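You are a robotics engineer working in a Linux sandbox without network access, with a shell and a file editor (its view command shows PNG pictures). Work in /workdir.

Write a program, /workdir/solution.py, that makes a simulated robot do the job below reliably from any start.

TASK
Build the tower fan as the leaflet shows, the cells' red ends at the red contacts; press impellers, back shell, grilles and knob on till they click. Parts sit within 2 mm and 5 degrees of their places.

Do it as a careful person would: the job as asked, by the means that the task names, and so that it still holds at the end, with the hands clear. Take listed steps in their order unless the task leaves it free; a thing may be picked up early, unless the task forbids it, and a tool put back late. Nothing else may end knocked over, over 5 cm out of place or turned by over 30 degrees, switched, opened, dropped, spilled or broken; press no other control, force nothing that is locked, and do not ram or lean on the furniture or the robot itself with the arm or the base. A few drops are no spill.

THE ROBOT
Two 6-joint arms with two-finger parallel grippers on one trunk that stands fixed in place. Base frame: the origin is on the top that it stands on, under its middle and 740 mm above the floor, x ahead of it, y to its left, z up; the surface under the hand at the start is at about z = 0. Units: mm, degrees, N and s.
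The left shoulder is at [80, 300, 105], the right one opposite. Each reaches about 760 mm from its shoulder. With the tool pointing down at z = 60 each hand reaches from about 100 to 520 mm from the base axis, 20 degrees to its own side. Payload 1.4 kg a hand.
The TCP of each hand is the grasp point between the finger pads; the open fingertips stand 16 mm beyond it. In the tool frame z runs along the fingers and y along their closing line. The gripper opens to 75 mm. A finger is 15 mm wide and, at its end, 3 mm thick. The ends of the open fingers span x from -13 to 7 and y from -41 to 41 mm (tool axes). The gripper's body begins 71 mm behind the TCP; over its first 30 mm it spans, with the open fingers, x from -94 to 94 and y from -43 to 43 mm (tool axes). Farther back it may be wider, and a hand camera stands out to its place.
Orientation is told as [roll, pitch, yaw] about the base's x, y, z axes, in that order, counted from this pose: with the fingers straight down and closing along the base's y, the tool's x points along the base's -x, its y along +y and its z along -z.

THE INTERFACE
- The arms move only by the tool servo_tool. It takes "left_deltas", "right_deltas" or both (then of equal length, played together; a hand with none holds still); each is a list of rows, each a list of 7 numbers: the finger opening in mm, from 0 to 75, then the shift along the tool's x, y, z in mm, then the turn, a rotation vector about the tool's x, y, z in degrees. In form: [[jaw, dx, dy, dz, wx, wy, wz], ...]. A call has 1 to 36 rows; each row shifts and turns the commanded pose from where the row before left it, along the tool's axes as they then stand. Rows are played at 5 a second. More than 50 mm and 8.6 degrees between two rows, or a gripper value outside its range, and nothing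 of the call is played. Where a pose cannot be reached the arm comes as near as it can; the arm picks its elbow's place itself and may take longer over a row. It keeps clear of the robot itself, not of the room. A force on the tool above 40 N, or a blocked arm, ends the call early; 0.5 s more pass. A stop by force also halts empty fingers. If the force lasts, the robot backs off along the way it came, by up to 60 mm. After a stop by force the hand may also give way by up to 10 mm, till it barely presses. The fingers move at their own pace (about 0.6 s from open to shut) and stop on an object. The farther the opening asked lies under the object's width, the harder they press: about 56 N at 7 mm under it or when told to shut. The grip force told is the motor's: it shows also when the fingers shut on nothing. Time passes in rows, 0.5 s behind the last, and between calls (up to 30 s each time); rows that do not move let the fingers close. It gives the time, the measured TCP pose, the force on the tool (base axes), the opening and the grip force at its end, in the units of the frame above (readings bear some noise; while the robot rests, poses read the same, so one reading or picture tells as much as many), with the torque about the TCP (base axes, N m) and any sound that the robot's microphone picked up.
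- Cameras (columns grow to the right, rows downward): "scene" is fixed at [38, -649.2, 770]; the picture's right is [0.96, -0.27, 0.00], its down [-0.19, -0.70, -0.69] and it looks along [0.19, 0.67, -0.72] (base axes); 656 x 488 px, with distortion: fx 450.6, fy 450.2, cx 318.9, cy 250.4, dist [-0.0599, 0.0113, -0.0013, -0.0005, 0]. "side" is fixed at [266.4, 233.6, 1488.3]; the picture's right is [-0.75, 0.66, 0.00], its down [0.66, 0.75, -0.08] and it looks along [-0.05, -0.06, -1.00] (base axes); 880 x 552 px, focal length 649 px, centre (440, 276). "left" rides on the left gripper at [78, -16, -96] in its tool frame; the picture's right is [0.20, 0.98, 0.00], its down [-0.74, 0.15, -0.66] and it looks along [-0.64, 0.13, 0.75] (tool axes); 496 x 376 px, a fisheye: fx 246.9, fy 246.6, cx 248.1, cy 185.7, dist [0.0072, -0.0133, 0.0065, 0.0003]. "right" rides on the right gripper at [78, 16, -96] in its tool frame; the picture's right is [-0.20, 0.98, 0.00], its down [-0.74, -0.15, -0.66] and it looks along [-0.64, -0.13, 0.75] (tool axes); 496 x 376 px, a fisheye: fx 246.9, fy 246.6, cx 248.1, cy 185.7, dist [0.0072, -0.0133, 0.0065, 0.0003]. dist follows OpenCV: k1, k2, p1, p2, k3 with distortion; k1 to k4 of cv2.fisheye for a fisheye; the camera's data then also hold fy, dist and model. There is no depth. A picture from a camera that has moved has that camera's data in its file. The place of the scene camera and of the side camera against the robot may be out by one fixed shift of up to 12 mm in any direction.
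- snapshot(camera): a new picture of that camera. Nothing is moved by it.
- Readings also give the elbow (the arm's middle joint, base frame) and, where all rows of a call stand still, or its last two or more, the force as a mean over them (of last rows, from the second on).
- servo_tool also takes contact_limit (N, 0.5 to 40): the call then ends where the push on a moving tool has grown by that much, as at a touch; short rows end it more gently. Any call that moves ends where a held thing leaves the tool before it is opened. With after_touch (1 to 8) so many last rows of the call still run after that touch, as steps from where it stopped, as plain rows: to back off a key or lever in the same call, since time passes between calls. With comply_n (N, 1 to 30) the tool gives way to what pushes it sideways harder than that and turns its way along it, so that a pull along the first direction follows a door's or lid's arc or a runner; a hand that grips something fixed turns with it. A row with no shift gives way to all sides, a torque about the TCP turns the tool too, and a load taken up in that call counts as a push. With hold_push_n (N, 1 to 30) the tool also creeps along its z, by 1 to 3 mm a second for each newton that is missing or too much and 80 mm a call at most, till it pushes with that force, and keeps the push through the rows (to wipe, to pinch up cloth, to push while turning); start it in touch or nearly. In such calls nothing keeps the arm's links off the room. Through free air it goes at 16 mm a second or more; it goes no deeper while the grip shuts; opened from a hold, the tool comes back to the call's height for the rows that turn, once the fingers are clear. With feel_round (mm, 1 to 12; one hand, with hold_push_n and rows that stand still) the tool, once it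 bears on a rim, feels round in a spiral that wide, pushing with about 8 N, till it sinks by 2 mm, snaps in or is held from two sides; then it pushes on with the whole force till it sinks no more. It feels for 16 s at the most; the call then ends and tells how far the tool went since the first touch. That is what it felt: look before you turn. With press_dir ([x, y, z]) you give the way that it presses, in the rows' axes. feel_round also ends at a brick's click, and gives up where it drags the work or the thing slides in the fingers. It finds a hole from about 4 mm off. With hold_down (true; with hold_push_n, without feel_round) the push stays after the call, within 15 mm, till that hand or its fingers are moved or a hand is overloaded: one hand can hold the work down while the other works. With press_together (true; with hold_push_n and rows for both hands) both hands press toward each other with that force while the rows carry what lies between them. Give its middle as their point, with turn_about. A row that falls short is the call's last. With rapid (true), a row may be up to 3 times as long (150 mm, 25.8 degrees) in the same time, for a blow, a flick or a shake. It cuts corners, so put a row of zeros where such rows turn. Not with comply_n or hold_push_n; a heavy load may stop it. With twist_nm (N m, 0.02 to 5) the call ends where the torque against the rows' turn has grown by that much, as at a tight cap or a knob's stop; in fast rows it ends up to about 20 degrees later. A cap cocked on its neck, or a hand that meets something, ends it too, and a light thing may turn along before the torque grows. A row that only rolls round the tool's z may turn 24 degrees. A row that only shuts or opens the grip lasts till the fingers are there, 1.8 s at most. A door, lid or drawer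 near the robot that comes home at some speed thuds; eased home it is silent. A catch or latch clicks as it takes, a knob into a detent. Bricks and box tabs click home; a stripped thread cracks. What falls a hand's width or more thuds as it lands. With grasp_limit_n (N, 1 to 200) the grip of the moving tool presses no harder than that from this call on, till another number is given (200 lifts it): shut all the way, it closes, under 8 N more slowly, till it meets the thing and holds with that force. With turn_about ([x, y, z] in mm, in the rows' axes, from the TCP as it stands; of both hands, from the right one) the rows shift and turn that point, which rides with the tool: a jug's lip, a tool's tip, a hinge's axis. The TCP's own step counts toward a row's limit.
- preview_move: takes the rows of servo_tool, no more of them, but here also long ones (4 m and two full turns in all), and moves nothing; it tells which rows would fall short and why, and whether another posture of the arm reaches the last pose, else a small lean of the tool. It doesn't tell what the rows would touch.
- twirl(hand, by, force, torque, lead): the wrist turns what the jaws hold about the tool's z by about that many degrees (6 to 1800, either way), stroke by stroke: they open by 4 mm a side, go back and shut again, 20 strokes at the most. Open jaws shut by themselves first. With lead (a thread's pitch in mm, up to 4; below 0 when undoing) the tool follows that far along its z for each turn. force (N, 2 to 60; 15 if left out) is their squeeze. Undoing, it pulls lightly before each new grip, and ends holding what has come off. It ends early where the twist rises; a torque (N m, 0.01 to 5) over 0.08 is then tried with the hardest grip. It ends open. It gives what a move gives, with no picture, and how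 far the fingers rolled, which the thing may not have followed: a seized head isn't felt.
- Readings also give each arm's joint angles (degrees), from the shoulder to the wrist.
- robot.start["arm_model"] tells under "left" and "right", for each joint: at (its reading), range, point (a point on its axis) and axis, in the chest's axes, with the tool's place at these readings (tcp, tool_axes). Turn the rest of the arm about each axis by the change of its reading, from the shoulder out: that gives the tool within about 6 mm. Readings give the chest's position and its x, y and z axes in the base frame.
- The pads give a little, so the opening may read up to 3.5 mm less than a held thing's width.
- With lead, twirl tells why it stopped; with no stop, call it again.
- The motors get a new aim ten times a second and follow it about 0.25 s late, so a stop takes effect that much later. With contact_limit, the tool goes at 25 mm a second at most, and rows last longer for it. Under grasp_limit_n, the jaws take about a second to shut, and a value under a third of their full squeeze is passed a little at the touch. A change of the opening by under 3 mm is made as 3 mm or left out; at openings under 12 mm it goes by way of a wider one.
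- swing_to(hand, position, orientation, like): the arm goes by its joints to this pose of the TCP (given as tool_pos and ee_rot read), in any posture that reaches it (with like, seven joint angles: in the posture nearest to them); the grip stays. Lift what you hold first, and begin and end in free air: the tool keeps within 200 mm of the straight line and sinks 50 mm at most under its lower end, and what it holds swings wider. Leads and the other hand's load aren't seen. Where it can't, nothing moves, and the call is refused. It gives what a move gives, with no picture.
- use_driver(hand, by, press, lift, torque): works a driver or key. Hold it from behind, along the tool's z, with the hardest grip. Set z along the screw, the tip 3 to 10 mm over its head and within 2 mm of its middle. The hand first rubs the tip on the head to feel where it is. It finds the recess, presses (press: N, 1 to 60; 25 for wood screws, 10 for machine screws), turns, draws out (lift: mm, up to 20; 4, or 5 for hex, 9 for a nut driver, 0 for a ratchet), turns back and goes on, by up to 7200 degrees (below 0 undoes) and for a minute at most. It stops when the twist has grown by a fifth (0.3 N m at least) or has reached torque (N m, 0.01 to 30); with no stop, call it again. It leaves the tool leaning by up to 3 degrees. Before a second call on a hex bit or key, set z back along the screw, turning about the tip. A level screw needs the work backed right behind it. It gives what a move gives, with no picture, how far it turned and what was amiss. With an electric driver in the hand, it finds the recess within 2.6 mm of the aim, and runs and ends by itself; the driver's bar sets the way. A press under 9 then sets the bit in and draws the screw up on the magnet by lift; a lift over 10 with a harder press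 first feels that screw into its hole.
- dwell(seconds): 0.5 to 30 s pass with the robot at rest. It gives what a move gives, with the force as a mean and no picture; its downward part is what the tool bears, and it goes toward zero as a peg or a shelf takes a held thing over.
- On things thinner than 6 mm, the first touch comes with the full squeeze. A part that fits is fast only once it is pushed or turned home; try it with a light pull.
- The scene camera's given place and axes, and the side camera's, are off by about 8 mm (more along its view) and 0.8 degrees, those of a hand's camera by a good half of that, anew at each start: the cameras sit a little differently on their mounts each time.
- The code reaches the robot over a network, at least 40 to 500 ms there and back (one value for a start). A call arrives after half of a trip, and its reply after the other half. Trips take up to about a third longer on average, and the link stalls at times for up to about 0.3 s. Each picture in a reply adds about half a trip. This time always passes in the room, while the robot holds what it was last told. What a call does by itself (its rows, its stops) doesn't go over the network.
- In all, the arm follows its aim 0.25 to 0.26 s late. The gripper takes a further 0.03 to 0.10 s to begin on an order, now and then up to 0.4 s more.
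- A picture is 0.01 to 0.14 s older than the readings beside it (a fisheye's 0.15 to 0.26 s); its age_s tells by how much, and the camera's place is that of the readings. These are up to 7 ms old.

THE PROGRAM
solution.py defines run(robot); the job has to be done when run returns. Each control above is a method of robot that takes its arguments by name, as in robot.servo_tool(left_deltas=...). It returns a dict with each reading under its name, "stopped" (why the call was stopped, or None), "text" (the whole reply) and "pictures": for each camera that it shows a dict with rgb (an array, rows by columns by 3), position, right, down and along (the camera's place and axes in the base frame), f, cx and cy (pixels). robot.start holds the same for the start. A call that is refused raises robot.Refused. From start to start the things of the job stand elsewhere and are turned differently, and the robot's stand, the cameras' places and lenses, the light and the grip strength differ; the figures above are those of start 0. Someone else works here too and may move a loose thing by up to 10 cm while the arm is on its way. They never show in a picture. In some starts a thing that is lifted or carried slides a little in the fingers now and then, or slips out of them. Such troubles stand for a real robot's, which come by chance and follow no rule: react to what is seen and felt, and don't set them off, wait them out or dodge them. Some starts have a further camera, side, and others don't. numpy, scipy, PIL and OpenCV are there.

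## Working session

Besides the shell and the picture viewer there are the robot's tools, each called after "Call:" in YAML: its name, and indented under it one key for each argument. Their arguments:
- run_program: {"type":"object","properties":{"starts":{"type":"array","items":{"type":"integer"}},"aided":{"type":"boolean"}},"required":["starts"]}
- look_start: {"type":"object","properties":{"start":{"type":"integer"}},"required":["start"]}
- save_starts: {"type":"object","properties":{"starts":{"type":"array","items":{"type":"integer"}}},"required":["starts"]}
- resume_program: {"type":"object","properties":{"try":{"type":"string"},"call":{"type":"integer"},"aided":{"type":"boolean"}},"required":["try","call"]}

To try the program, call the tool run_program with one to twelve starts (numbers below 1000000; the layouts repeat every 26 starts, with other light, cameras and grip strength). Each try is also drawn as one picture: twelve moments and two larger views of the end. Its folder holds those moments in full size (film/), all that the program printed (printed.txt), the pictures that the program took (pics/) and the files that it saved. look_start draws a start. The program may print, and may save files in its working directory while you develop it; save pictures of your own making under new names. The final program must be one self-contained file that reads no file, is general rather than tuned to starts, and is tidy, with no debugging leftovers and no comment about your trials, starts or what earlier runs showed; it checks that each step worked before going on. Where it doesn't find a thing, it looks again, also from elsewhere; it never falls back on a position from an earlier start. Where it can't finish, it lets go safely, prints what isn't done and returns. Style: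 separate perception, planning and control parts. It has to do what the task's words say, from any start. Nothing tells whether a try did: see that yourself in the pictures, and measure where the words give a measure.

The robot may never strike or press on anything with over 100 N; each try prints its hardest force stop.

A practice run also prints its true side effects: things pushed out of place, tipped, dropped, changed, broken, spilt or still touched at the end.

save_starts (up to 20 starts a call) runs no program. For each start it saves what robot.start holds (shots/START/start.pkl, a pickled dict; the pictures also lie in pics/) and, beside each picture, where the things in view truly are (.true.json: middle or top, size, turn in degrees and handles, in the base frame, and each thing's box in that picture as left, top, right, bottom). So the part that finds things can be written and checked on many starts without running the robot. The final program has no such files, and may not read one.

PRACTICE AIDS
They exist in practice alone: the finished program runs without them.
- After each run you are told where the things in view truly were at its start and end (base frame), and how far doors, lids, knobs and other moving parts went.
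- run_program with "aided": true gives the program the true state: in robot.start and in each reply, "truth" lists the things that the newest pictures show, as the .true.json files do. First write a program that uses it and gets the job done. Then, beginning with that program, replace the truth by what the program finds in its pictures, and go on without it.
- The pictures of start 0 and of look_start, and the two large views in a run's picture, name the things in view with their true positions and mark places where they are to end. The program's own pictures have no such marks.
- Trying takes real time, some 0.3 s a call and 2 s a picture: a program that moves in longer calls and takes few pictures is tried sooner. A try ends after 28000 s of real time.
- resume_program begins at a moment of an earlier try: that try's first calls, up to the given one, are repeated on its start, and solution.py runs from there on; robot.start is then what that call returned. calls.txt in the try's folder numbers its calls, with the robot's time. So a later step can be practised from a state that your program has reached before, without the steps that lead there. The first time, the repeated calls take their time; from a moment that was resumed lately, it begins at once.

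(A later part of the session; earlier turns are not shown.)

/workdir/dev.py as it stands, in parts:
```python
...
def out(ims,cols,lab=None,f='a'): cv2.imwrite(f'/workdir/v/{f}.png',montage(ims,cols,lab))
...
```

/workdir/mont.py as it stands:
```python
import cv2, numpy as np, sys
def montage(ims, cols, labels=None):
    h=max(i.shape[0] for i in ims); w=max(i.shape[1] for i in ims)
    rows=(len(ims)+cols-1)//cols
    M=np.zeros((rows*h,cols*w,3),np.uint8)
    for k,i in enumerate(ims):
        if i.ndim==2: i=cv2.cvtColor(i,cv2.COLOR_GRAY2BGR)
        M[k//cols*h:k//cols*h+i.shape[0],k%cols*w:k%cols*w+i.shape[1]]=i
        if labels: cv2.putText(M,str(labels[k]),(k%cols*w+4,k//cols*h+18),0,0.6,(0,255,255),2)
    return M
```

```bash
cd /workdir && cat src/n_job.py; cat ex.py; cat dev.py
```

```text
# ================================================= control: moving and looking about

SCAN = np.array([[10, 7, 95, 72, 60, 95], [-14, 8, 84, 74, 79, 85], [20, 8, 92, 75, 90, 20], [-4, 10, 90, 84, 106, -32],
                 [14, -12, 125, 83, 138, -80], [29, -13, 127, 74, 136, -103]], float)


class Workplace:
    """Both arms, and what they know of the room."""

    def __init__(self, robot):
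        self.world = World()
        self.arms = [Arm(robot, hand) for hand in SIDES]
        self.rigs = [arm.rig for arm in self.arms]
        self.parked = set()

    def arm_of(self, rig):
        return self.arms[self.rigs.index(rig)]

    def cross(self, arm, goal, jaw, rest):
        if goal is None:
            raise Trouble(f'the {arm.hand} arm does not reach its place')
        points = hand_points(arm.side, max(jaw or 0, arm.width))
        if arm.load:
            points = np.vstack([points, load_points(arm.load.part.kind, arm.load.held)])
        arm.follow(route(self.world, arm.rig, arm.angles, goal, points), jaw, rest)

    def park(self, arm):
        if arm not in self.parked:
            self.cross(arm, parking(self.world, arm.rig), None, 0)
            self.parked.add(arm)

    def travel(self, arm, goal, jaw=None):
        """Takes an arm to link angles, with the other arm out of its way."""
        for other in self.arms:
            if other is not arm:
                self.park(other)
        self.parked.discard(arm)
        self.cross(arm, goal, jaw, 2)

    def survey(self):
        """Looks over the table with both hands, finds the parts, and calibrates the arms on them."""
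        world = self.world
        for arm in self.arms:
            views = []
            for count, goal in enumerate(SCAN):
                path = [lifted(arm.rig, angles, 125) for angles in between(arm.angles, goal, 6)]
                arm.follow(path + [goal], 0 if count % 2 else 75, rest=2)
                views.append(arm.snapshot())
            arm.rig.learn_mount([view.picture for view in views[:5]])
            for view in views:
                hide_hand(view.picture, arm.rig.mount)
            world.views += views
        world.shell = find_shell(world.views, front_outline, SHELL_TOP)
        if world.shell is None:
            raise Trouble('the front shell is not to be seen')
        world.draw_map()
        self.calibrate_on_shell(True)
        self.calibrate_on_shell(False)
        for arm in self.arms:
            for goal in shell_views(world, arm.rig):
                self.travel(arm, goal, 0)
                world.views.append(arm.look())
        sightings = self.calibrate_on_shell(False)
        self.seek_back_shell(world.views)
        for view in world.views:
            world.take_stock(view)
        calibrate_on_parts(world, self.rigs, sightings)
        world.draw_map()

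    def calibrate_on_shell(self, widely):
        world = self.world
        sightings = [(view, 'shell', fit) for view in world.views
                     for fit in [sight_front_shell(view, world.shell, widely)] if fit]
        places = {'shell': world.shell}
        calibrate(self.rigs, places, sightings, 5)
        world.shell = places['shell']
        return sightings

    def seek_back_shell(self, views):
        back = find_shell(views, back_outline, 0, self.world.shell)
        if back is not None:
            self.world.note(BACK, back, 9)

    def search(self, kind):
        """Looks from place to place till a loose part of a kind is known."""
        for _ in range(25):
            if self.world.of_kind(kind):
                return
            rig, goal = best_view(self.world, self.rigs)
            self.travel(self.arm_of(rig), goal, 0)
            view = self.arm_of(rig).look()
            if kind is BACK:
                self.seek_back_shell([view])
            self.world.take_stock(view)
        raise Trouble(f'no {kind.name} is to be seen')


# ================================================================== control: the job

NUDGES = [(0, 0), (1, 0), (-1, 0), (0, 1), (0, -1), (1.6, 0.8), (-1.6, -0.8), (1.6, -0.8), (-1.6, 0.8)]
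SEATED = 2.6                                            # a part that is no higher over its seat has gone in


@dataclass
class Load:
    """A held part, with its pose in the tool's frame as it was gripped and as it was last seen."""
    part: Part
    grasp: Grasp
    gripped: np.ndarray
    held: np.ndarray
    support: float = 0.0


class Builder(Workplace):
    """Takes the parts one by one and builds them in."""

    def __init__(self, robot):
        super().__init__(robot)
        self.shell = None                               # the front shell's pose as the working arm last saw it

    def build(self):
        self.survey()
        for kind, count in KIT.items():
            for _ in range(5 + 4 * count):
                if not free_seats(self.world, kind):
                    break
                self.search(kind)
                try:
                    self.advance(kind)
                except Trouble as trouble:
                    print(f'Trying again: {trouble}.')
                    self.recover()
            if free_seats(self.world, kind):
                raise Trouble(f'a {kind.name} could not be built in')

    def advance(self, kind):
        """Builds in a part of a kind, or moves it to where it can be taken for that."""
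        plan = plan_next(self.world, self.rigs, kind)
        if plan is None:
            for part in self.world.of_kind(kind):
                part.barred.clear()
            raise Trouble(f'no way is left to take a {kind.name}')
        arm = self.arm_of(plan.take.rig)
        self.take(arm, plan.part, plan.take)
        if plan.seated:
            self.insert(arm, plan)
            self.check_seated(arm, plan)
        else:
            plan.part.barred.clear()
            self.put_down(arm, plan.put, plan.frame)

    def recover(self):
        """Gets the hands free and clear after a step that did not work."""
        for arm in self.arms:
            if arm.load and arm.width < HANDLING[arm.load.part.kind].width - 7:
                self.world.lose(arm.load.part, levelled(arm.tool, 0))
                arm.load = None
            if arm not in self.parked and arm.tool[2, 3] < 115:
                arm.rise(min(55, 120 - arm.tool[2, 3]))
            if arm.load:
                self.put_down(arm, arm.load.grasp, arm.load.part.pose)

    # ------------------------------------------------------------ on the table

    def take(self, arm, part, grasp):
        """Grasps a part that lies on the table, and lifts it."""
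        kind, how = part.kind, HANDLING[part.kind]
        self.travel(arm, stance(arm.rig, raised(grasp.tool(kind, part.pose), HOVER)), grasp.opening(kind))
        view = arm.look()
        self.world.take_stock(view)
        seen, tool = self.aim_at(view, part, grasp, 18)
        part.barred.append(grasp)
        arm.go_straight(raised(tool, APPROACH), 15)
        seen, tool = self.aim_at(arm.look(), part, grasp, 4)
        arm.lower(tool, 1.3 if kind is CELL else 2)
        held = inv(arm.tool) @ seen @ grasp.rolled
        held[1, 3] = 0
        arm.grip(0)
        width = arm.width
        if abs(width - how.width) > 3.5:
            arm.grip(grasp.opening(kind))
            raise Trouble(f'the fingers shut to {width} mm on the {kind.name}')
        arm.load = Load(part, grasp, held, held)
        self.world.loose.remove(part)
        arm.rise(25)
        self.sight_load(arm, arm.look())

    def aim_at(self, view, part, grasp, doubt):
        """A loose part's pose as a view shows it, and the tool's pose on it."""
        seen = locate(view, part, doubt) if part in self.world.loose else None
        if seen is None:
            self.world.lose(part, part.pose)
            raise Trouble(f'the {part.kind.name} is not where it was')
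        frame = seen if HANDLING[part.kind].across else flat(*seen[:3, 3], yaw_of(part.pose))
        shift = twist_of(inv(part.pose) @ frame)
        part.pose = levelled(seen, lying_height(part.kind, seen))
        if norm(shift[:2]) > 12 or abs(shift[5]) > 10:
            raise Trouble(f'the {part.kind.name} has moved')
        return seen, grasp.tool(part.kind, frame)

    def put_down(self, arm, grasp, frame):
        """Puts the held part down at a frame on the table."""
        load, kind = arm.load, arm.load.part.kind
        self.travel(arm, stance(arm.rig, raised(grasp.placing(kind, load.held, frame), 35)))
        self.sight_load(arm, arm.look())
        tool = grasp.placing(kind, load.held, frame)
        arm.go_straight(raised(tool, 7), 10)
        self.sink(arm, tool, -1.5)
        load.part.pose = levelled(arm.tool @ load.held @ inv(grasp.rolled), frame[2, 3])
        self.world.loose.append(load.part)
        self.let_go(arm, grasp.opening(kind))

    def sink(self, arm, tool, low, entry=math.inf):
        """Lowers the held part in light steps toward a pose of the tool, till it is that low over it or stops.

        Down to the height entry only the shoulder turns, which keeps the part best in line. Gives the height.
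        """
        held, stalls = arm.load.held, 0
        height = ((arm.tool - tool) @ held)[2, 3]
        while height > low and stalls < 2:
            if height > entry - 1.5 > 0:
                arm.follow([arm.dipped(held, max(4, height - entry + 2.5))], rest=2, free=False)
            else:
                arm.go_straight(raised(tool, height - 4 - 1.5 * stalls), 2.5, False)
            height, before = ((arm.tool - tool) @ held)[2, 3], height
            stalls = stalls + 1 if before - height < 1 else 0
        return height

    def let_go(self, arm, jaw):
        arm.grip(jaw)
        arm.load = None
        arm.rise(40)

    def sight_load(self, arm, view):
        """Updates the pose of the held part, which may have slid in the fingers, from a view."""
        load, picture, outline = arm.load, view.picture, arm.load.part.kind.outline
        expected = inv(arm.rig.mount) @ load.gripped
        start = expected if load.part.kind is BACK else seek(picture, outline, expected, 8, picture.hidden)[1]
        fit = fit_outline(picture, outline, expected, (2.5, 2.5, 1.2, 0.7, 0.7, 6), (6, 5, 4, 3, 2, 2, 2), start=start)
        load.held, load.support = arm.rig.mount @ fit.seen_at, fit.support
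        return fit

    # ------------------------------------------------------------ in the shell

    def insert(self, arm, plan):
        """Lowers the held part into its seat and presses it home. Where it catches, it tries a little aside."""
        kind, how = plan.part.kind, HANDLING[plan.part.kind]
        self.shell = self.world.shell
        tool = raised(plan.put.placing(kind, arm.load.held, self.shell @ plan.frame), how.clear)
        if kind is BACK:
            self.look_past(arm, tool)
        self.travel(arm, stance(arm.rig, raised(tool, 12)))
        tool = self.sight_seat(arm, plan)
        arm.go_straight(raised(tool, how.clear), 5)
        arm.settle(raised(tool, how.clear))
        arm.clicked = False
        for nudge in NUDGES:
            if not 2 < (arm.tool - tool)[2, 3] - how.entry < 7:
                arm.go_straight(raised(tool, how.entry + 4.5), 6)
            tool = self.line_up(arm, plan, nudge)
            if self.sink(arm, tool, 1, how.entry) < SEATED + how.clicks and self.press_home(arm, how.clicks):
                return
        raise Trouble(f'the {kind.name} does not go in')

    def look_past(self, arm, tool):
        """Looks at the assembly from a little aside, since the held back shell would hide it."""
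        points, obstacles = hand_points(arm.side, 60), self.world.obstacles()
        sides = [pose(side * 50 * self.shell[:3, 1]) @ raised(tool, 4) for side in (-1, 1)]
        aside = max(sides, key=lambda side: min(20, clearance(self.world, obstacles, apply(side, points)))
                    + min(10, joint_margin(arm.rig.solve(side))))
        self.travel(arm, stance(arm.rig, aside))
        view = arm.look()
        self.sight_load(arm, view)
        self.sight_assembly(arm, view)

    def sight_assembly(self, arm, view):
        """Updates the front shell's pose from a view, unless too little of it shows."""
        world, hidden = self.world, view.picture.hidden
        if arm.load:
            hidden = hiding(view.picture, arm.load.part.kind, inv(arm.rig.mount) @ arm.load.held)
        fit = fit_outline(view.picture, assembly_outline(world.built), inv(view.camera) @ world.shell,
                          (2, 2, 1, 0.4, 0.4, 0.5), (8, 6, 4, 3, 2, 2), hidden)
        if fit.shown > 0.1 and fit.support > 0.6:
            self.shell = view.camera @ fit.seen_at
            world.shell = moved(world.shell, twist_of(inv(world.shell) @ self.shell) * (0.2, 0.2, 0, 0, 0, 0.2))
        return fit

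    def sight_seat(self, arm, plan):
        """Looks at the held part and the assembly, and gives the tool's pose that seats the part."""
        view = arm.look()
        self.sight_load(arm, view)
        self.sight_assembly(arm, view)
        return plan.put.placing(plan.part.kind, arm.load.held, self.shell @ plan.frame)

    def line_up(self, arm, plan, nudge):
        """Brings the held part closely over its seat, moved by a nudge. Gives the tool's pose that seats it there."""
        kind, how = plan.part.kind, HANDLING[plan.part.kind]
        span = max(math.hypot(x, y) + radius for x, y, radius, _ in kind.bodies) if how.across else 0
        for looks in range(4):
            tool = pose(self.shell[:3, :2] @ nudge) @ self.sight_seat(arm, plan)
            held = arm.load.held
            entry = raised(tool, how.entry) @ held
            if norm(arm.miss(held, entry, span)) < how.slack:
                break
            arm.trim(held, entry, span, 0.75 * how.slack)
        return tool

    def press_home(self, arm, clicks):
        """Presses the held part down; one that clicks, harder and harder till it does. Tells whether it is home."""
        for force in (14, 18, 22, 26, 30, 33) if clicks else (5,):
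            if not arm.clicked:
                arm.press(arm.load.held, force)
        arm.relax()
        return arm.clicked or not clicks

    def check_seated(self, arm, plan):
        """Lets go of a part that has gone in, and looks whether it sits in its place."""
        kind = plan.part.kind
        self.sight_seat(arm, plan)
        seat = flat(*plan.frame[:3, 3], yaw_of(inv(self.shell) @ arm.tool @ arm.load.held))
        self.let_go(arm, arm.width + (7 if kind is CELL else 11))
        view = arm.look()
        self.world.built.append(Part(kind, plan.frame if HANDLING[kind].across else seat))
        return view

    def finish(self):
        for arm in self.arms:
            self.park(arm)


def run(robot):
    builder = Builder(robot)
    try:
        builder.build()
        print('The fan is built.')
    except Trouble as trouble:
        print(f'Not done: {trouble}.')
    builder.finish()
# dev: logging wrappers
from dev import *
import fan,os,io,traceback
cv2.setNumThreads(0)
LOG=[]; CALLS=[]; TAG=['']; ROB=[None]
class Spy:
    def __init__(s,robot): s.r=robot; s.start=robot.start; s.Refused=robot.Refused; s.n=0; s.last=robot.start; s.truth=robot.start.get('truth',[]); ROB[0]=s
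    def __getattr__(s,name):
        f=getattr(s.r,name)
        def g(**k):
            try: r=f(**k)
            except s.Refused as e: note('  REFUSED',name,str(e)[:200]); raise
            s.n+=1
            if 't' in r and name!='preview_move': s.last=r
            if r.get('truth'): s.truth=r['truth']
            if r.get('stopped') or name=='swing_to' or any('reach' in q for q in r): note('  STOP',s.n,name,{a:b for a,b in r.items() if a=='t' or not(a.startswith(('left_','right_','chest')) or a in('pictures','truth','text'))})
            if r.get('heard'): note('    heard',r['heard'],s.n)
            CALLS.append(dict(n=s.n,name=name,tag=TAG[0],rows=len(k.get('left_deltas') or k.get('right_deltas') or []),reply={a:b for a,b in r.items() if a not in('pictures','truth','text')})); return r
        return g
def snapshot(self):
    s=self.robot.snapshot(camera=self.hand); data=s['pictures'][self.hand]
    v=View(Picture(data,self.width),self.rig,self.q,self.way)
    LOG.append(dict(h=self.hand,tag=TAG[0],pic={k:x for k,x in data.items() if k!='rgb'},jaw=self.width,q=self.q,way=self.way,truth=self.robot.truth,t=self.reply['t'],n=self.robot.n,load=self.load and (self.load.part.kind.name,self.load.gripped.copy(),self.load.held.copy()))); return v
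Arm.snapshot=snapshot
_send=Arm.send
def send(self,aims,jaw=None,**k):
    try: _send(self,aims,jaw,**k)
    finally: CALLS[-1].update(h=self.hand,aim=aims[-1],q=self.q,way=self.way,bias=self.bias.copy(),tool=self.tool)
Arm.send=send
F=[None]
def fmt(x):
    if isinstance(x,(float,np.floating)): return '%.2f'%x
    if isinstance(x,np.ndarray): return '['+' '.join('%.1f'%v for v in x.ravel())+']'
    return x
def note(*a):
    if F[0] is None: F[0]=open('notes.txt','w')
    print(*map(fmt,a),file=F[0],flush=True)
fan.print=lambda *a: note('PRINT',*a)
def save(B,**k): pickle.dump(dict(log=LOG,calls=CALLS,rigs={a.hand:a.rig for a in B.arms},shell=B.world.shell,built=[(p.kind.name,p.pose) for p in B.world.built],**k),open('log.pkl','wb'))
def truth_near(kind,p):
    c=[t for t in ROB[0].truth if kind.name in t['name']]
    return min(c,key=lambda t:norm(np.array(t['centre'][:2])-p[:2])) if c else None
def tfmt(t,T): return t and f"{fmt(apply(inv(T),t['centre']))} z{t['foot_top_z']} tilt {t['tilt']} yaw {t['yaw']}"
class Pk(pickle.Pickler):
    def persistent_id(s,o):
        if isinstance(o,Spy): return 'robot'
        if isinstance(o,Kind): return o.name
class Up(pickle.Unpickler):
    def persistent_load(s,i): return s.robot if i=='robot' else {k.name:k for k in KIT}[i]
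def checkpoint(B):
    robot=ROB[0]; B.arms[0].relax(); V=B.world.views; B.world.views=[[v for v in V if v.rig is r][-1] for r in B.rigs]
    with open('ck_%d_%.2f.pkl'%(robot.n,robot.last['t']),'wb') as f: Pk(f).dump((B.__dict__,robot.n,robot.last['left_tool_pos'],robot.last['right_tool_pos']))
    B.world.views=V
def restore(B):
    robot=ROB[0]
    if robot.start.get('t',1)==0: return False
    for f in sorted(glob.glob('/workdir/runs/*/ck_*_%.2f.pkl'%robot.start['t']),reverse=True):
        u=Up(open(f,'rb')); u.robot=robot; d,n,p,p2=u.load()
        if norm(np.subtract(p,robot.start['left_tool_pos']))+norm(np.subtract(p2,robot.start['right_tool_pos']))<1: B.__dict__.update(d); robot.n=n; note('restored',f); return True
    raise Exception('no checkpoint %s'%robot.start['t'])
def wrap_(cls,name,after=None,before=None):
    f=getattr(cls,name)
    def g(self,*a,**k):
        n=ROB[0].n; old=TAG[0]; TAG[0]=name
        try:
            pre=before and before(self,*a,**k); r=f(self,*a,**k)
        finally: TAG[0]=old
        if after: after(self,r,ROB[0].n-n,pre,*a,**k)
        return r
    setattr(cls,name,g)
def force(arm): return np.array(arm.reply[arm.hand+'_ft_force'])
_survey=Workplace.survey
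def survey(B):
    if not restore(B):
        _survey(B); W=B.world
        note('SURVEY',ROB[0].last['t'],twist_of(W.shell),{k.name:len(W.of_kind(k))-n for k,n in KIT.items() if len(W.of_kind(k))!=n},'cpu %.0f'%time.process_time())
Workplace.survey=survey
_plan=fan.plan_next
def plan_(W,rigs,kind):
    p=_plan(W,rigs,kind)
    if p: note(kind.name.upper(),'LR'[p.take.rig.side<0],p.part.pose[:3,3],'->','seat' if p.seated else 'table',p.frame[:2,3],'yaw',p.take.yaw,p.put.yaw,'lean',p.take.lean,'roll',p.take.roll,'ease %.0f'%p.ease,'ck',ROB[0].n,'t %.0f'%ROB[0].last['t'])
    return p
fan.plan_next=plan_
wrap_(Builder,'advance',before=lambda B,k: checkpoint(B))
wrap_(Workplace,'search',lambda B,r,n,p,k: n and note('SEARCH',k.name,n,'calls'))
wrap_(Builder,'aim_at',lambda B,r,n,p,v,part,g,d: note('  seen',r[0][:3,3],'truth',tfmt(truth_near(part.kind,r[0][:3,3]),levelled(r[0],0))))
wrap_(Arm,'lower',lambda a,r,n,p,T,s: note('  lower',n,(a.tool-T)[:3,3],force(a)))
wrap_(Arm,'settle',lambda a,r,n,p,T: note('  settle',n,twist_of(inv(T)@a.tool)))
wrap_(Arm,'trim',lambda a,r,n,p,h,f,sp,s: note('   trim',n,p,a.miss(h,f,sp)),lambda a,h,f,sp,s: a.miss(h,f,sp))
wrap_(Arm,'press',lambda a,r,n,p,h,f: note('   press',f,'dz',(a.tool@h)[2,3]-p,force(a)),lambda a,h,f:(a.tool@h)[2,3])
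wrap_(Builder,'sight_load',lambda B,r,n,p,a,v: note('   load',ROB[0].n,'w',a.width,r.support,r.shown,twist_of(inv(a.load.gripped)@a.load.held)))
wrap_(Builder,'sight_assembly',lambda B,r,n,p,a,v: note('   asm',r.support,r.shown,twist_of(inv(B.world.shell)@v.camera@r.seen_at)))
wrap_(Builder,'sink',lambda B,r,n,p,a,T,*x: note('  sink',n,'h',r,p,twist_of(inv(T@a.load.held)@a.tool@a.load.held),force(a)),lambda B,a,T,*x: ((a.tool-T)@a.load.held)[2,3])
for nm in('take','put_down','insert','line_up','look_past','recover','let_go'): wrap_(Builder,nm)
def _chk(B,r,n,p,a,plan):
    note('  DONE',tfmt(truth_near(plan.part.kind,(B.world.shell@plan.frame)[:3,3]),B.world.shell@plan.frame))
wrap_(Builder,'check_seated',_chk)
_init=Builder.__init__; BB=[None]
def init(B,robot): _init(B,robot); BB[0]=B
Builder.__init__=init
def dev_run(robot):
    try: fan.run(Spy(robot))
    except Exception: note(traceback.format_exc()); print('crash')
    finally: note('END t',ROB[0].last['t'],'calls',ROB[0].n,'pics',len(LOG),'cpu %.0f'%time.process_time()); save(BB[0])
from fan import *; import lib,pickle,glob,time,sys
from mont import montage
np.set_printoptions(precision=2,suppress=True,linewidth=170)
KS=[0,1,3,5,6,9,11,14,16,18,21,23]
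ldp=lib.ldp
def NOM(h): s=SIDES[h]; return flat(78,-16*s,-96,90-11.6*s)@pose(turn=(-41,0,0))
def show(P,items=(),s=2,box=None,gain=1.3,mask=None):
    im=np.clip(P.rgb[:,:,::-1]*gain,0,255).astype(np.uint8)
    if mask is not None: im[mask>0,1]//=2
    x0,y0,x1,y1=box if box is not None else (0,0,496,376)
    im=cv2.warpAffine(im,np.array([[s,0,(.5-x0)*s-.5],[0,s,(.5-y0)*s-.5]],float),(int((x1-x0)*s),int((y1-y0)*s)),flags=cv2.INTER_CUBIC)
    for it in items:
        T,O=it[:2]; col=it[2] if len(it)>2 else (0,0,255)
        if callable(O): e=inv(T)[:3,3]; O=O(e,max(1,norm(e)/120))
        for u in (P.project(apply(T,O[:,:3]))+.5-(x0,y0))*s-.5:
            if abs(u).max()<3000: cv2.circle(im,(int(u[0]*16),int(u[1]*16)),6 if s>2 else 1,col,-1,cv2.LINE_AA,4)
    return im
def crop(P,T,items,r=45,s=4,c=(0,0,10),**k):
    u=P.project(apply(T,c)); return show(P,items,s,(u[0]-r,u[1]-r,u[0]+r,u[1]+r),**k)
def out(ims,cols,lab=None,f='a'): cv2.imwrite(f'/workdir/v/{f}.png',montage(ims,cols,lab))
def scan(k,run='009'):
    D=ldp(f'runs/{run}_start{k}/scan.pkl'); rigs={h:Rig(SIDES[h],np.array([.5,25,75,81,89.3,.7])) for h in SIDES}; V=[]; way={}
    for d in D:
        h=d['h']; way[h]=np.where(abs(d['dir'])>1.5,np.sign(d['dir']),way.get(h,0))
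        V.append(View(Picture(d['pic'],d['r'][h+'_grip_width']),rigs[h],read_joints(d['r'],h),way[h]))
    for r in rigs.values():
        Ps=[v.picture for v in V if v.rig is r]; r.learn_mount([Ps[i] for i in (0,3,7,7)])
        for P in Ps: hide_hand(P,r.mount)
    return rigs,V[:12],D[0]['r']['truth']
def load(k,run='010',fresh=True):
    D=ldp(f'runs/{run}_start{k}/log.pkl'); rigs={h:Rig(SIDES[h],np.array([.5,25,75,81,89.3,.7])) for h in SIDES} if fresh else D['rigs']; V=[]
    for l in D['log']:
        if 'rgb' not in l['pic']: l['pic']['rgb']=cv2.imread(sorted(f for f in glob.glob(f'runs/{run}_start{k}/pics/*.png') if '/000_' not in f)[len(V)])[:,:,::-1]
        v=View(Picture(l['pic'],l['jaw']),rigs[l['h']],l['q'],l['way']); v.tag=l['tag']; v.truth=l.get('truth'); v.h=l['h']; v.t=l['t']; v.n=l.get('n'); v.load=l.get('load'); V.append(v)
    for h,r in rigs.items():
        if fresh: r.learn_mount([v.picture for v in V if v.h==h][:5])
    for v in V: hide_hand(v.picture,v.rig.mount)
    return rigs,V,D
def mapim(W,truth=(),s=4):
    im=np.where(W.table[...,None],(90,120,150),(40,40,40)).astype(np.uint8); im[W.headroom<=0]=(220,220,220)
    im=cv2.resize(im[::-1,::-1].copy(),None,fx=s,fy=s,interpolation=cv2.INTER_NEAREST)
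    px=lambda x,y:(int((MAP.shape[1]-.5-(y-MAP[0,0,1])/MAP_CELL)*s),int((MAP.shape[0]-.5-(x-MAP[0,0,0])/MAP_CELL)*s))
    for x,y,r,t in W.obstacles(): cv2.circle(im,px(x,y),int(r/MAP_CELL*s),(0,255,0),1)
    for t in truth: cv2.circle(im,px(*t['centre'][:2]),3,(0,0,255),-1)
    return im
def ck(k,run,n=None):
    import ex
    fs=sorted(glob.glob(f'runs/{run}_start{k}/ck_*.pkl'),key=lambda f:int(f.split('ck_')[1].split('_')[0]))
    f=fs[0] if n is None else [f for f in fs if int(f.split('ck_')[1].split('_')[0])<=n][-1]
    u=ex.Up(open(f,'rb')); u.robot=None; return u.load()[0]
def mpx(x,y,s=4): return (int((MAP.shape[1]-.5-(y-MAP[0,0,1])/MAP_CELL)*s),int((MAP.shape[0]-.5-(x-MAP[0,0,0])/MAP_CELL)*s))
```

View /workdir/start0/pics/000_scene.png

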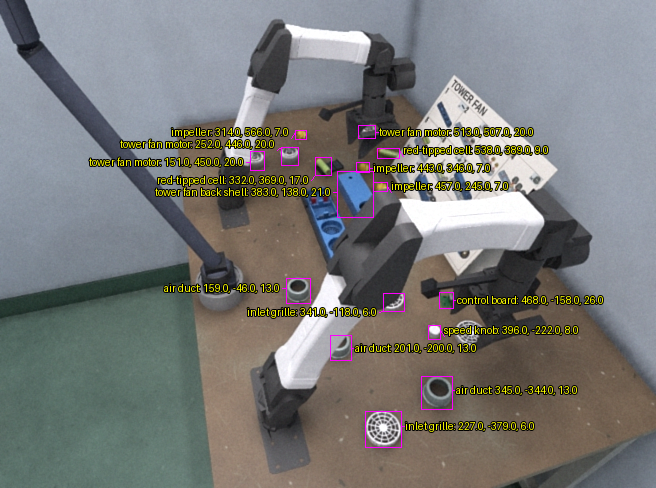

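```bash
cd /workdir && cat truths.py; python3 truths.py | head -60; ls; ls runs | tail -20; ls runs/013_start2 | head -30; ls runs/013_start2/film
```

```text
import json,glob
def truth(i):
    T={}
    for f in glob.glob(f'/workdir/shots/{i}/pics/*.true.json'):
        for t in json.load(open(f))['things']:
            T[(t['name'],tuple(t.get('centre',t.get('top',[]))))]=t
    return sorted(T.values(),key=lambda t:t['name'])
if __name__=='__main__':
    for i in range(26):
        print('---',i)
        last=None
        for t in truth(i):
            if t['name']!=last: print(('\n' if last else '')+t['name'],t['size'],end=': ')
            last=t['name']
            ex={k:v for k,v in t.items() if k not in('name','centre','size','yaw','tilt','foot_top_z','box')}
            print(tuple(int(x) for x in t['centre']),int(t['yaw']),t['tilt'] or '',ex or '',end='; ')
        print()
--- 0
air duct [52.0, 52.0, 26.0]: (159, -46, 13) 29  ; (201, -200, 13) 16  ; (345, -344, 13) 18  ; 
control board [30.0, 46.0, 51.0]: (468, -158, 26) 75  ; 
impeller [37.0, 37.0, 14.0]: (457, 245, 7) -2  ; (443, 346, 7) -135  ; (314, 566, 7) 86  ; 
inlet grille [59.0, 59.0, 12.0]: (341, -118, 6) 146  ; (227, -379, 6) 1  ; 
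red-tipped cell [65.0, 17.0, 17.0]: (332, 369, 17) -78  ; (538, 389, 9) -43  ; 
speed knob [22.0, 22.0, 15.0]: (396, -222, 8) -150  ; 
tower fan back shell [307.0, 60.0, 42.0]: (383, 138, 21) -89  ; 
tower fan motor [50.0, 50.0, 39.0]: (151, 450, 20) 158  ; (513, 507, 20) 20  ; (252, 446, 20) 152  ; 
--- 1
air duct [52.0, 52.0, 26.0]: (48, -460, 13) -143  ; (2, -127, 13) -74  ; (354, -259, 13) 75  ; 
control board [30.0, 46.0, 51.0]: (344, -342, 26) -172  ; 
impeller [37.0, 37.0, 14.0]: (124, 165, 7) -2  ; (264, 291, 7) 180  ; (364, 331, 7) -113  ; 
inlet grille [59.0, 59.0, 12.0]: (212, -304, 6) 162  ; (174, -447, 6) 16  ; 
red-tipped cell [65.0, 17.0, 17.0]: (352, 201, 17) 100  ; (466, 309, 9) -69  ; 
speed knob [22.0, 22.0, 15.0]: (433, -494, 8) 3  ; 
tower fan back shell [307.0, 60.0, 42.0]: (345, -4, 21) 94  ; 
tower fan motor [50.0, 50.0, 39.0]: (121, -31, 20) 117  ; (269, 387, 20) 143  ; (173, 303, 20) 160  ; 
--- 2
air duct [52.0, 52.0, 26.0]: (304, -420, 13) 173  ; (201, -216, 13) -153  ; (150, -104, 13) 72  ; 
control board [30.0, 46.0, 51.0]: (134, -25, 26) 114  ; 
impeller [37.0, 37.0, 14.0]: (154, 227, 7) -84  ; (618, 383, 7) 93  ; (238, 436, 7) 39  ; 
inlet grille [59.0, 59.0, 12.0]: (424, -206, 6) -173  ; (334, -134, 6) 85  ; 
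red-tipped cell [65.0, 17.0, 17.0]: (329, 352, 9) 118  ; (409, 479, 9) 92  ; 
speed knob [22.0, 22.0, 15.0]: (508, -176, 8) -63  ; 
tower fan back shell [307.0, 60.0, 42.0]: (434, 83, 21) -91  ; 
tower fan motor [50.0, 50.0, 39.0]: (174, 50, 20) -50  ; (149, 631, 20) 79  ; (410, 333, 20) 58  ; 
--- 3
air duct [52.0, 52.0, 26.0]: (185, -264, 13) 166  ; (168, 109, 13) 104  ; (352, -317, 13) 76  ; 
control board [30.0, 46.0, 51.0]: (448, -192, 26) -139  ; 
impeller [37.0, 37.0, 14.0]: (478, 191, 7) 178  ; (546, 420, 7) 83  ; (331, 525, 7) -122  ; 
inlet grille [59.0, 59.0, 12.0]: (355, -120, 6) -64  ; (160, -174, 6) -57  ; 
red-tipped cell [65.0, 17.0, 17.0]: (345, 325, 9) -173  ; (413, 447, 9) 69  ; 
speed knob [22.0, 22.0, 15.0]: (265, -206, 8) 86  ; 
tower fan back shell [307.0, 60.0, 42.0]: (394, 112, 21) -83  ; 
tower fan motor [50.0, 50.0, 39.0]: (48, 150, 20) 131  ; (299, 629, 20) 114  ; (196, 311, 20) -153  ; 
--- 4
air duct [52.0, 52.0, 26.0]: (157, -93, 13) 115  ; (359, -209, 13) -24  ; (535, -349, 13) 174  ; 
control board [30.0, 46.0, 51.0]: (106, -177, 26) 38  ; 
impeller [37.0, 37.0, 14.0]: (467, 83, 7) 54  ; (117, 194, 7) -54  ; (312, 353, 7) 15  ; 
inlet grille [59.0, 59.0, 12.0]: (410, -507, 6) 62  ; (268, -252, 6) 157  ; 
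red-tipped cell [65.0, 17.0, 17.0]: (439, 278, 17) -99  ; (340, 406, 9) 8  ; 
speed knob [22.0, 22.0, 15.0]: (462, -298, 8) -167  ; 
tower fan back shell [307.0, 60.0, 42.0]: (377, 18, 21) -88  ; 
tower fan motor [50.0, 50.0, 39.0]: (346, 276, 20) 103  ; (147, 2, 20) -156  ; (235, 409, 20) -20  ; 
--- 5
air duct [52.0, 52.0, 26.0]: (266, -328, 13) 91  ; (239, -132, 13) -3  ; (148, -53, 13) 117  ; 
control board [30.0, 46.0, 51.0]: (465, 97, 26) -106  ; 
impeller [37.0, 37.0, 14.0]: (302, 311, 7) 58  ; (444, 366, 7) 4  ; (160, 488, 7) -104  ; 
inlet grille [59.0, 59.0, 12.0]: (162, 135, 6) -173  ; (444, -96, 6) 29  ; 
red-tipped cell [65.0, 17.0, 17.0]: (336, 396, 17) -111  ; (377, 380, 17) -111  ; 
speed knob [22.0, 22.0, 15.0]: (118, -190, 8) 52  ; 
tower fan back shell [307.0, 60.0, 42.0]: (383, 126, 21) -88  ; 
tower fan motor [50.0, 50.0, 39.0]: (226, 393, 20) 70  ; (501, 497, 20) -62  ; (352, 537, 20) -57  ; 
--- 6
air duct [52.0, 52.0, 26.0]: (116, -451, 13) -26  ; (159, -162, 13) -143  ; (170, -268, 13) 110  ; 
control board [30.0, 46.0, 51.0]: (334, -554, 26) -149  ; 
impeller [37.0, 37.0, 14.0]: (204, 49, 7) 106  ; (169, 110, 7) 80  ; (44, 152, 7) -144  ; 
inlet grille [59.0, 59.0, 12.0]: (528, -480, 6) -106  ; (455, -385, 6) 23  ; 
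red-tipped cell [65.0, 17.0, 17.0]: (453, 117, 9) 17  ; (561, 87, 9) 64  ; 
__pycache__
build.sh
dev.py
ex.py
fan.py
i1.pkl
i2.pkl
ins.py
lib.py
mont.py
o1.txt
o2.txt
old
pics
plantest.py
plot.py
runs
shells.pkl
shots
solution.py
src
start0
stops.py
summ.sh
t.py
truths.py
v
010_start4
011_start0
011_start14
011_start5
011_start9
012_start0
012_start5
012_start9
013_start0
013_start1
013_start10
013_start14
013_start18
013_start2
013_start3
013_start4
013_start5
013_start6
013_start7
013_start9
calls.txt
ck_103_221.30.pkl
ck_107_226.40.pkl
ck_110_230.10.pkl
ck_118_242.70.pkl
ck_124_251.70.pkl
ck_128_259.00.pkl
ck_132_264.20.pkl
ck_136_269.40.pkl
ck_140_274.30.pkl
ck_144_279.80.pkl
ck_148_284.90.pkl
ck_152_290.10.pkl
ck_160_301.10.pkl
ck_194_352.70.pkl
ck_221_395.50.pkl
ck_255_447.40.pkl
ck_257_450.10.pkl
ck_258_451.30.pkl
ck_259_452.40.pkl
ck_260_453.50.pkl
ck_261_454.70.pkl
ck_262_455.80.pkl
ck_263_457.00.pkl
ck_264_458.10.pkl
ck_265_459.30.pkl
ck_266_460.40.pkl
ck_267_461.60.pkl
ck_268_462.70.pkl
ck_269_463.90.pkl
00_0s.png
01_23s.png
02_65s.png
03_93s.png
04_131s.png
05_158s.png
06_197s.png
07_232s.png
08_273s.png
09_323s.png
10_402s.png
11_470s.png
```

```bash
cd /workdir && export OMP_NUM_THREADS=1 && python3 stops.py 013 2 2>&1 | head -40; cat stops.py; cat runs/013_start2/notes.txt | sed -n 1,60p | cut -c1-260
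```

```text
1 315 take right rows 22 row 19 (row 19: the arm would meet the robot's body; short by 5.0 mm and 1.0 degrees) 
     at [-12.0, -119.3, 111.4] q [118. -16. 121.  67.  90. -31.] aim [119. -11. 124.  63.  91. -30.] F [1.3, 1.5, 3.0] 
      DUCT R [1.2 -126.2 0.0] -> seat [123.5 0.0] yaw 150 180 lean 0 roll 0 ease 41 ck 314 t 561
1 319 take right rows 6 row 2 (row 2: the arm would meet the robot's body; short by 22.0 mm and 2.0 degrees) 
     at [-12.4, -117.9, 127.1] q [118. -16. 117.  71.  90. -31.] aim [119. -11. 124.  63.  90. -31.] F [-0.3, 0.2, 1.9] 
      DUCT R [1.2 -126.2 0.0] -> seat [123.5 0.0] yaw 150 180 lean 0 roll 0 ease 41 ck 318 t 569
10 243 lower left rows 3 stopped in row 3 (left hand): the force on the tool passed its limit at 40 N (the readings are from after the stop); the commanded pose is now the mea 
     at [399.0, 714.7, 32.4] q [-50.  58.  40.  66. 102.  45.] aim [-50.  56.  41.  66. 102.  45.] F [-2.5, -2.7, -0.6] 
      IMPELLER L [405.7 696.4 0.0] -> seat [123.5 0.0] yaw 45 0 lean 16 roll 0 ease 29 ck 229 t 377
10 354 take left rows 4 row 2 (row 2: the arm would meet the robot's body; short by 10.0 mm and 1.0 degrees) 
     at [88.7, -173.4, 83.6] q [81. 47. 48. 78. 87. 64.] aim [81. 51. 49. 76. 88. 63.] F [-1.4, 0.3, 2.7] 
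      DUCT L [107.1 -155.3 0.0] -> seat [123.5 0.0] yaw 345 0 lean 0 roll 0 ease 40 ck 351 t 532
18 49 take left rows 4 row 1 (row 1: the arm would meet the robot's body; short by 13.0 mm and 1.0 degrees) 
     at [76.9, 439.5, 93.9] q [ -65.  -38.  137.   78.   90. -107.] aim [ -63.  -37.  146.   69.   91. -106.] F [0.8, 2.3, 2.9] 
      MOTOR L [82.9 428.2 0.0] -> seat [-0.5 0.0] yaw 315 0 lean 0 roll 0 ease 32 ck 44 t 119
2 100 take left rows 29 stopped in row 27 (left hand): the force on the tool passed its limit at 40 N (the readings are from after the stop); the commanded pose is now the me 
     at [182.0, 615.3, 91.8] q [-68.  24.  83.  72.  93.   8.] aim [-78.  25.  82.  72.  94.  13.] F [-0.7, 1.0, -0.1] 
      MOTOR L [146.1 632.1 0.0] -> seat [123.5 0.0] yaw 90 0 lean 0 roll 0 ease 41 ck 99 t 211
2 104 take left rows 6 stopped in row 5 (left hand): the arm was blocked; the commanded pose is now the measured one 
     at [167.3, 613.3, 110.6] q [-71.  22.  81.  76.  93.  10.] aim [-78.  24.  84.  70.  94.  13.] F [2.3, -4.4, 1.0] 
      MOTOR L [146.1 632.1 0.0] -> seat [123.5 0.0] yaw 90 0 lean 0 roll 0 ease 41 ck 103 t 221
3 75 take left rows 23 stopped in row 23 (left hand): the arm was blocked; the commanded pose is now the measured one 
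     at [296.3, 628.1, 92.8] q [-53.  43.  54.  84.  90.  -9.] aim [-54.  44.  51.  86.  90.  -9.] F [-1.8, -2.1, -0.8] 
      MOTOR L [296.7 631.0 0.0] -> seat [123.5 0.0] yaw 45 0 lean 0 roll 0 ease 41 ck 74 t 175
3 123 take left rows 4 row 2 (row 2: the arm would meet the robot's body; short by 8.0 mm and 1.0 degrees) 
     at [49.4, 154.5, 74.2] q [104. -21. 133.  68.  87. -47.] aim [105. -19. 137.  63.  88. -46.] F [1.2, -0.3, 3.7] 
      MOTOR L [48.6 151.1 0.0] -> seat [-0.5 0.0] yaw 210 0 lean 0 roll 0 ease 40 ck 118 t 245
4 178 search left rows 35 row 32 (row 32: the arm would meet the other arm; short by 6.0 mm and 1.0 degrees) 
     at [147.9, -197.2, 134.9] q [ 84.  40.  50.  66.  92. -47.] aim [ 85.  42.  47.  66.  92. -48.] F [-1.1, 10.9, -4.9] 
      MOTOR L [234.6 409.0 0.0] -> seat [61.5 0.0] yaw 30 0 lean 0 roll 0 ease 40 ck 83 t 178
5 1161 take left rows 22 row 6 (row 6: the arm would meet the other arm; short by 1.0 mm and 3.0 degrees) 
     at [123.1, -203.4, 129.3] q [ 85.  40.  51.  62.  91. -23.] aim [  91.   49.   44.   78.   91. -103.] F [0.0, 5.6, -1.5] 
      KNOB L [116.2 -190.6 0.0] -> seat [-131.5 0.0] yaw 165 0 lean 0 roll 0 ease 37 ck 1160 t 1680
5 1165 take left rows 28 row 24 (row 24: the arm would meet the other arm; short by 9.0 mm and 0.0 degrees) 
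     at [97.4, -180.8, 112.2] q [  91.   39.   57.   76.   91. -103.] aim [  91.   49.   44.   78.   91. -103.] F [1.2, 11.0, -4.8] 
      KNOB L [116.2 -190.6 0.0] -> seat [-131.5 0.0] yaw 165 0 lean 0 roll 0 ease 37 ck 1164 t 1685
6 256 take right rows 4 row 1 (row 1: the arm would meet the robot's body; short by 14.0 mm and 2.0 degrees) 
     at [44.7, 164.9, 84.9] q [ 86.  43.  55.  80.  60. -98.] aim [ 85.  46.  60.  76.  60. -97.] F [-0.7, -3.8, 0.0] 
      IMPELLER R [45.5 153.8 0.0] -> table [116.0 -80.0] yaw 135 75 lean 32 roll 0 ease 46 ck 253 t 446
6 263 take right rows 4 row 2 (row 2: the arm would meet the robot's body; short by 7.0 mm and 0.0 degrees) 
from dev import *
import re
for d in sorted(glob.glob(f'runs/{sys.argv[1]}_start*')):
    D=ldp(d+'/log.pkl'); C=D['calls']; seen=0; N=open(d+'/notes.txt').read().split('\n')
    for i,c in enumerate(C):
        r=c['reply']; k=[x for x in r if 'out of reach' in x]
        if c['name']=='servo_tool' and (r.get('stopped') or k) and seen<int(sys.argv[2]):
            seen+=1; e=C[i+1] if 'aim' in C[i+1] else c; h=e['h']
            j=[n for n,l in enumerate(N) if l.startswith('  STOP %d '%c['n'])][0]; plan=[l for l in N[:j] if ' ck ' in l][-1:]
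            print(d.split('start')[1],c['n'],c['tag'],h,'rows',c['rows'],(r['stopped'] or r[k[0]])[:150],'\n     at',r[h+'_tool_pos'],'q',e['q'].round(),'aim',e['aim'].round(),'F',r[h+'_ft_force'],'\n     ',plan[0][:100] if plan else '')
SURVEY 109.20 [280.2 110.2 25.0 0.0 0.0 -90.0] {} cpu 27
MOTOR L [410.5 334.1 0.0] -> seat [-0.5 0.0] yaw 0 0 lean 0 roll 0 ease 41 ck 44 t 131
  seen [410.8 335.2 0.3] truth [-0.8 -2.2 20.0] z[0.0, 39.0] tilt 0 yaw 58.0
  seen [410.3 334.7 0.3] truth [-0.3 -1.7 20.0] z[0.0, 39.0] tilt 0 yaw 58.0
  lower 1 [-0.6 0.4 0.2] [0.7 0.1 3.1]
   load 54 w 48.90 0.86 0.82 [-0.2 0.3 -0.4 -0.2 -0.0 -0.0]
   load 56 w 48.90 0.86 0.81 [-0.4 0.3 0.1 -0.1 -0.1 -0.0]
   asm 0.97 0.53 [-0.2 -0.3 -0.2 -0.1 0.0 -0.1]
  settle 0 [1.0 0.2 0.9 0.2 -0.1 -0.1]
   load 58 w 48.90 0.82 0.82 [0.3 0.4 -0.4 -0.1 -0.4 -0.0]
   asm 0.99 0.50 [0.4 -0.3 -0.3 -0.2 0.1 -0.1]
   trim 1 [0.3 -1.6 -0.0] [0.2 0.5 -0.0]
   load 60 w 48.90 0.87 0.81 [-0.2 0.4 -0.1 -0.0 -0.2 -0.0]
   asm 0.95 0.52 [-0.0 0.1 0.2 -0.2 0.0 -0.1]
  sink 4 h 0.98 17.17 [-0.1 -0.1 1.0 -0.1 -0.1 -0.0] [-0.5 0.7 2.8]
   press 5 dz -2.16 [-0.2 1.4 4.2]
   load 67 w 48.90 0.56 0.82 [-0.1 0.4 -0.2 -0.1 -0.1 -0.0]
   asm 0.95 0.52 [-0.2 -0.8 -0.1 -0.3 0.1 -0.2]
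  DONE [0.7 0.1 19.1] z[9.0, 48.0] tilt 0 yaw -32.0
MOTOR L [174.1 50.9 0.0] -> seat [61.5 0.0] yaw 285 0 lean 0 roll 0 ease 41 ck 72 t 177
  seen [173.9 50.3 -0.0] truth [0.1 -0.3 20.0] z[0.0, 39.0] tilt 0 yaw -50.0
  seen [173.5 51.0 -0.1] truth [0.5 -1.0 20.0] z[0.0, 39.0] tilt 0 yaw -50.0
  lower 1 [-0.9 -0.0 -0.4] [1.2 0.5 2.7]
   load 81 w 48.90 0.82 0.80 [0.5 -0.1 -0.1 0.0 -0.1 0.0]
   load 83 w 48.90 0.87 0.80 [0.4 0.1 -0.0 0.2 0.1 0.0]
   asm 0.89 0.38 [-0.0 -0.2 -0.4 -0.4 -0.1 -0.0]
  settle 0 [-1.1 -0.2 -0.7 0.2 -0.4 -0.2]
   load 85 w 48.90 0.87 0.81 [0.5 -0.1 -0.2 0.1 -0.0 0.0]
   asm 0.92 0.40 [0.0 -0.1 -0.5 -0.4 -0.0 0.0]
   trim 1 [1.1 0.4 -0.0] [-0.1 -0.6 -0.0]
   load 87 w 48.90 0.87 0.80 [0.4 -0.1 -0.1 0.1 0.1 0.0]
   asm 0.92 0.39 [-0.2 -0.3 -0.2 -0.4 -0.1 0.1]
  sink 4 h 0.05 20.19 [-0.2 0.5 0.1 0.1 0.1 -0.0] [3.7 -4.5 0.5]
   press 5 dz -0.83 [-0.1 1.0 5.1]
   load 94 w 48.90 0.50 0.81 [0.6 -0.4 -0.5 0.0 -0.0 0.0]
   asm 0.96 0.39 [-0.1 -0.5 -0.3 -0.4 -0.0 -0.1]
  DONE [-0.2 -0.5 19.1] z[9.0, 48.0] tilt 0 yaw -65.0
MOTOR L [146.1 632.1 0.0] -> seat [123.5 0.0] yaw 90 0 lean 0 roll 0 ease 41 ck 99 t 211
  STOP 100 servo_tool {'stopped': 'stopped in row 27 (left hand): the force on the tool passed its limit at 40 N (the readings are from after the stop); the commanded pose is now the measured one', 't': 217.7, "left joints allow a turn about the tool's z of": 
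  STOP 101 swing_to {'stopped': None, 't': 218.6, 'stops so far': '1, the hardest at 40 N'}
PRINT Trying again: the left arm was stopped: stopped in row 27 (left hand): the force on the tool passed its limit at 40 N (the readings are from after the stop); the commanded pose is now the measured one.
MOTOR L [146.1 632.1 0.0] -> seat [123.5 0.0] yaw 90 0 lean 0 roll 0 ease 41 ck 103 t 221
  STOP 104 servo_tool {'stopped': 'stopped in row 5 (left hand): the arm was blocked; the commanded pose is now the measured one', 't': 223.1, "left joints allow a turn about the tool's z of": [130.0, -110.0], 'the left forearm leant on something, up to 33 N':
  STOP 105 swing_to {'stopped': None, 't': 224.1, 'the left forearm leant on something, up to 8 N': '', 'stops so far': '2, the hardest at 40 N'}
PRINT Trying again: the left arm was stopped: stopped in row 5 (left hand): the arm was blocked; the commanded pose is now the measured one.
MOTOR L [146.1 632.1 0.0] -> seat [123.5 0.0] yaw 90 0 lean 0 roll 0 ease 41 ck 107 t 226
  STOP 108 servo_tool {'stopped': 'stopped in row 5 (left hand): the arm was blocked; the commanded pose is now the measured one', 't': 228.2, "left joints allow a turn about the tool's z of": [130.0, -110.0], 'the left forearm leant on something, up to 20 N':
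  STOP 109 swing_to {'stopped': None, 't': 229.1, 'stops so far': '3, the hardest at 40 N'}
PRINT Trying again: the left arm was stopped: stopped in row 5 (left hand): the arm was blocked; the commanded pose is now the measured one.
MOTOR L [146.1 632.1 0.0] -> seat [123.5 0.0] yaw 90 0 lean 0 roll 0 ease 41 ck 110 t 230
  seen [147.2 635.5 -0.6] truth [1.8 -4.5 20.0] z[0.0, 39.0] tilt 0 yaw 79.0
  seen [146.8 635.1 -2.2] truth [2.2 -4.1 20.0] z[0.0, 39.0] tilt 0 yaw 79.0
  STOP 115 servo_tool {'stopped': 'stopped in row 12 (left hand): the arm was blocked (forearm on something outside); the commanded pose is now the measured one', 't': 238.8, "left joints allow a turn about the tool's z of": [130.0, -110.0], 'the left forearm 
  STOP 116 swing_to {'stopped': None, 't': 239.7, 'stops so far': '4, the hardest at 40 N'}
PRINT Trying again: the left arm was stopped: stopped in row 12 (left hand): the arm was blocked (forearm on something outside); the commanded pose is now the measured one.
MOTOR L [146.8 635.1 0.0] -> seat [123.5 0.0] yaw 45 0 lean 0 roll 0 ease 41 ck 118 t 243
  seen [149.8 633.9 -1.7] truth [-0.8 -2.9 20.0] z[0.0, 39.0] tilt 0 yaw 79.0
  STOP 121 servo_tool {'stopped': 'stopped in row 3 (left hand): the arm was blocked; the commanded pose is now the measured one', 't': 248.3, "left joints allow a turn about the tool's z of": [90.0, -150.0], 'the left forearm leant on something, up to 20 N': 
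  STOP 122 swing_to {'stopped': None, 't': 249.3, 'stops so far': '5, the hardest at 40 N'}
PRINT Trying again: the left arm was stopped: stopped in row 3 (left hand): the arm was blocked; the commanded pose is now the measured one.
```

```bash
cd /workdir && export OMP_NUM_THREADS=1 && python3 - <<'E'
from dev import *
ims=[cv2.imread(f'shots/{k}/pics/'+[f for f in sorted(__import__('os').listdir(f'shots/{k}/pics')) if f.endswith('scene.png')][0]) for k in (2,3,7,10)]
out(ims,2,['2','3','7','10'])
E
ls shots/2/pics
```

```text
000_left.json
000_left.png
000_left.true.json
000_right.json
000_right.png
000_right.true.json
000_scene.json
000_scene.png
000_scene.true.json
000_side.json
000_side.png
000_side.true.json
```

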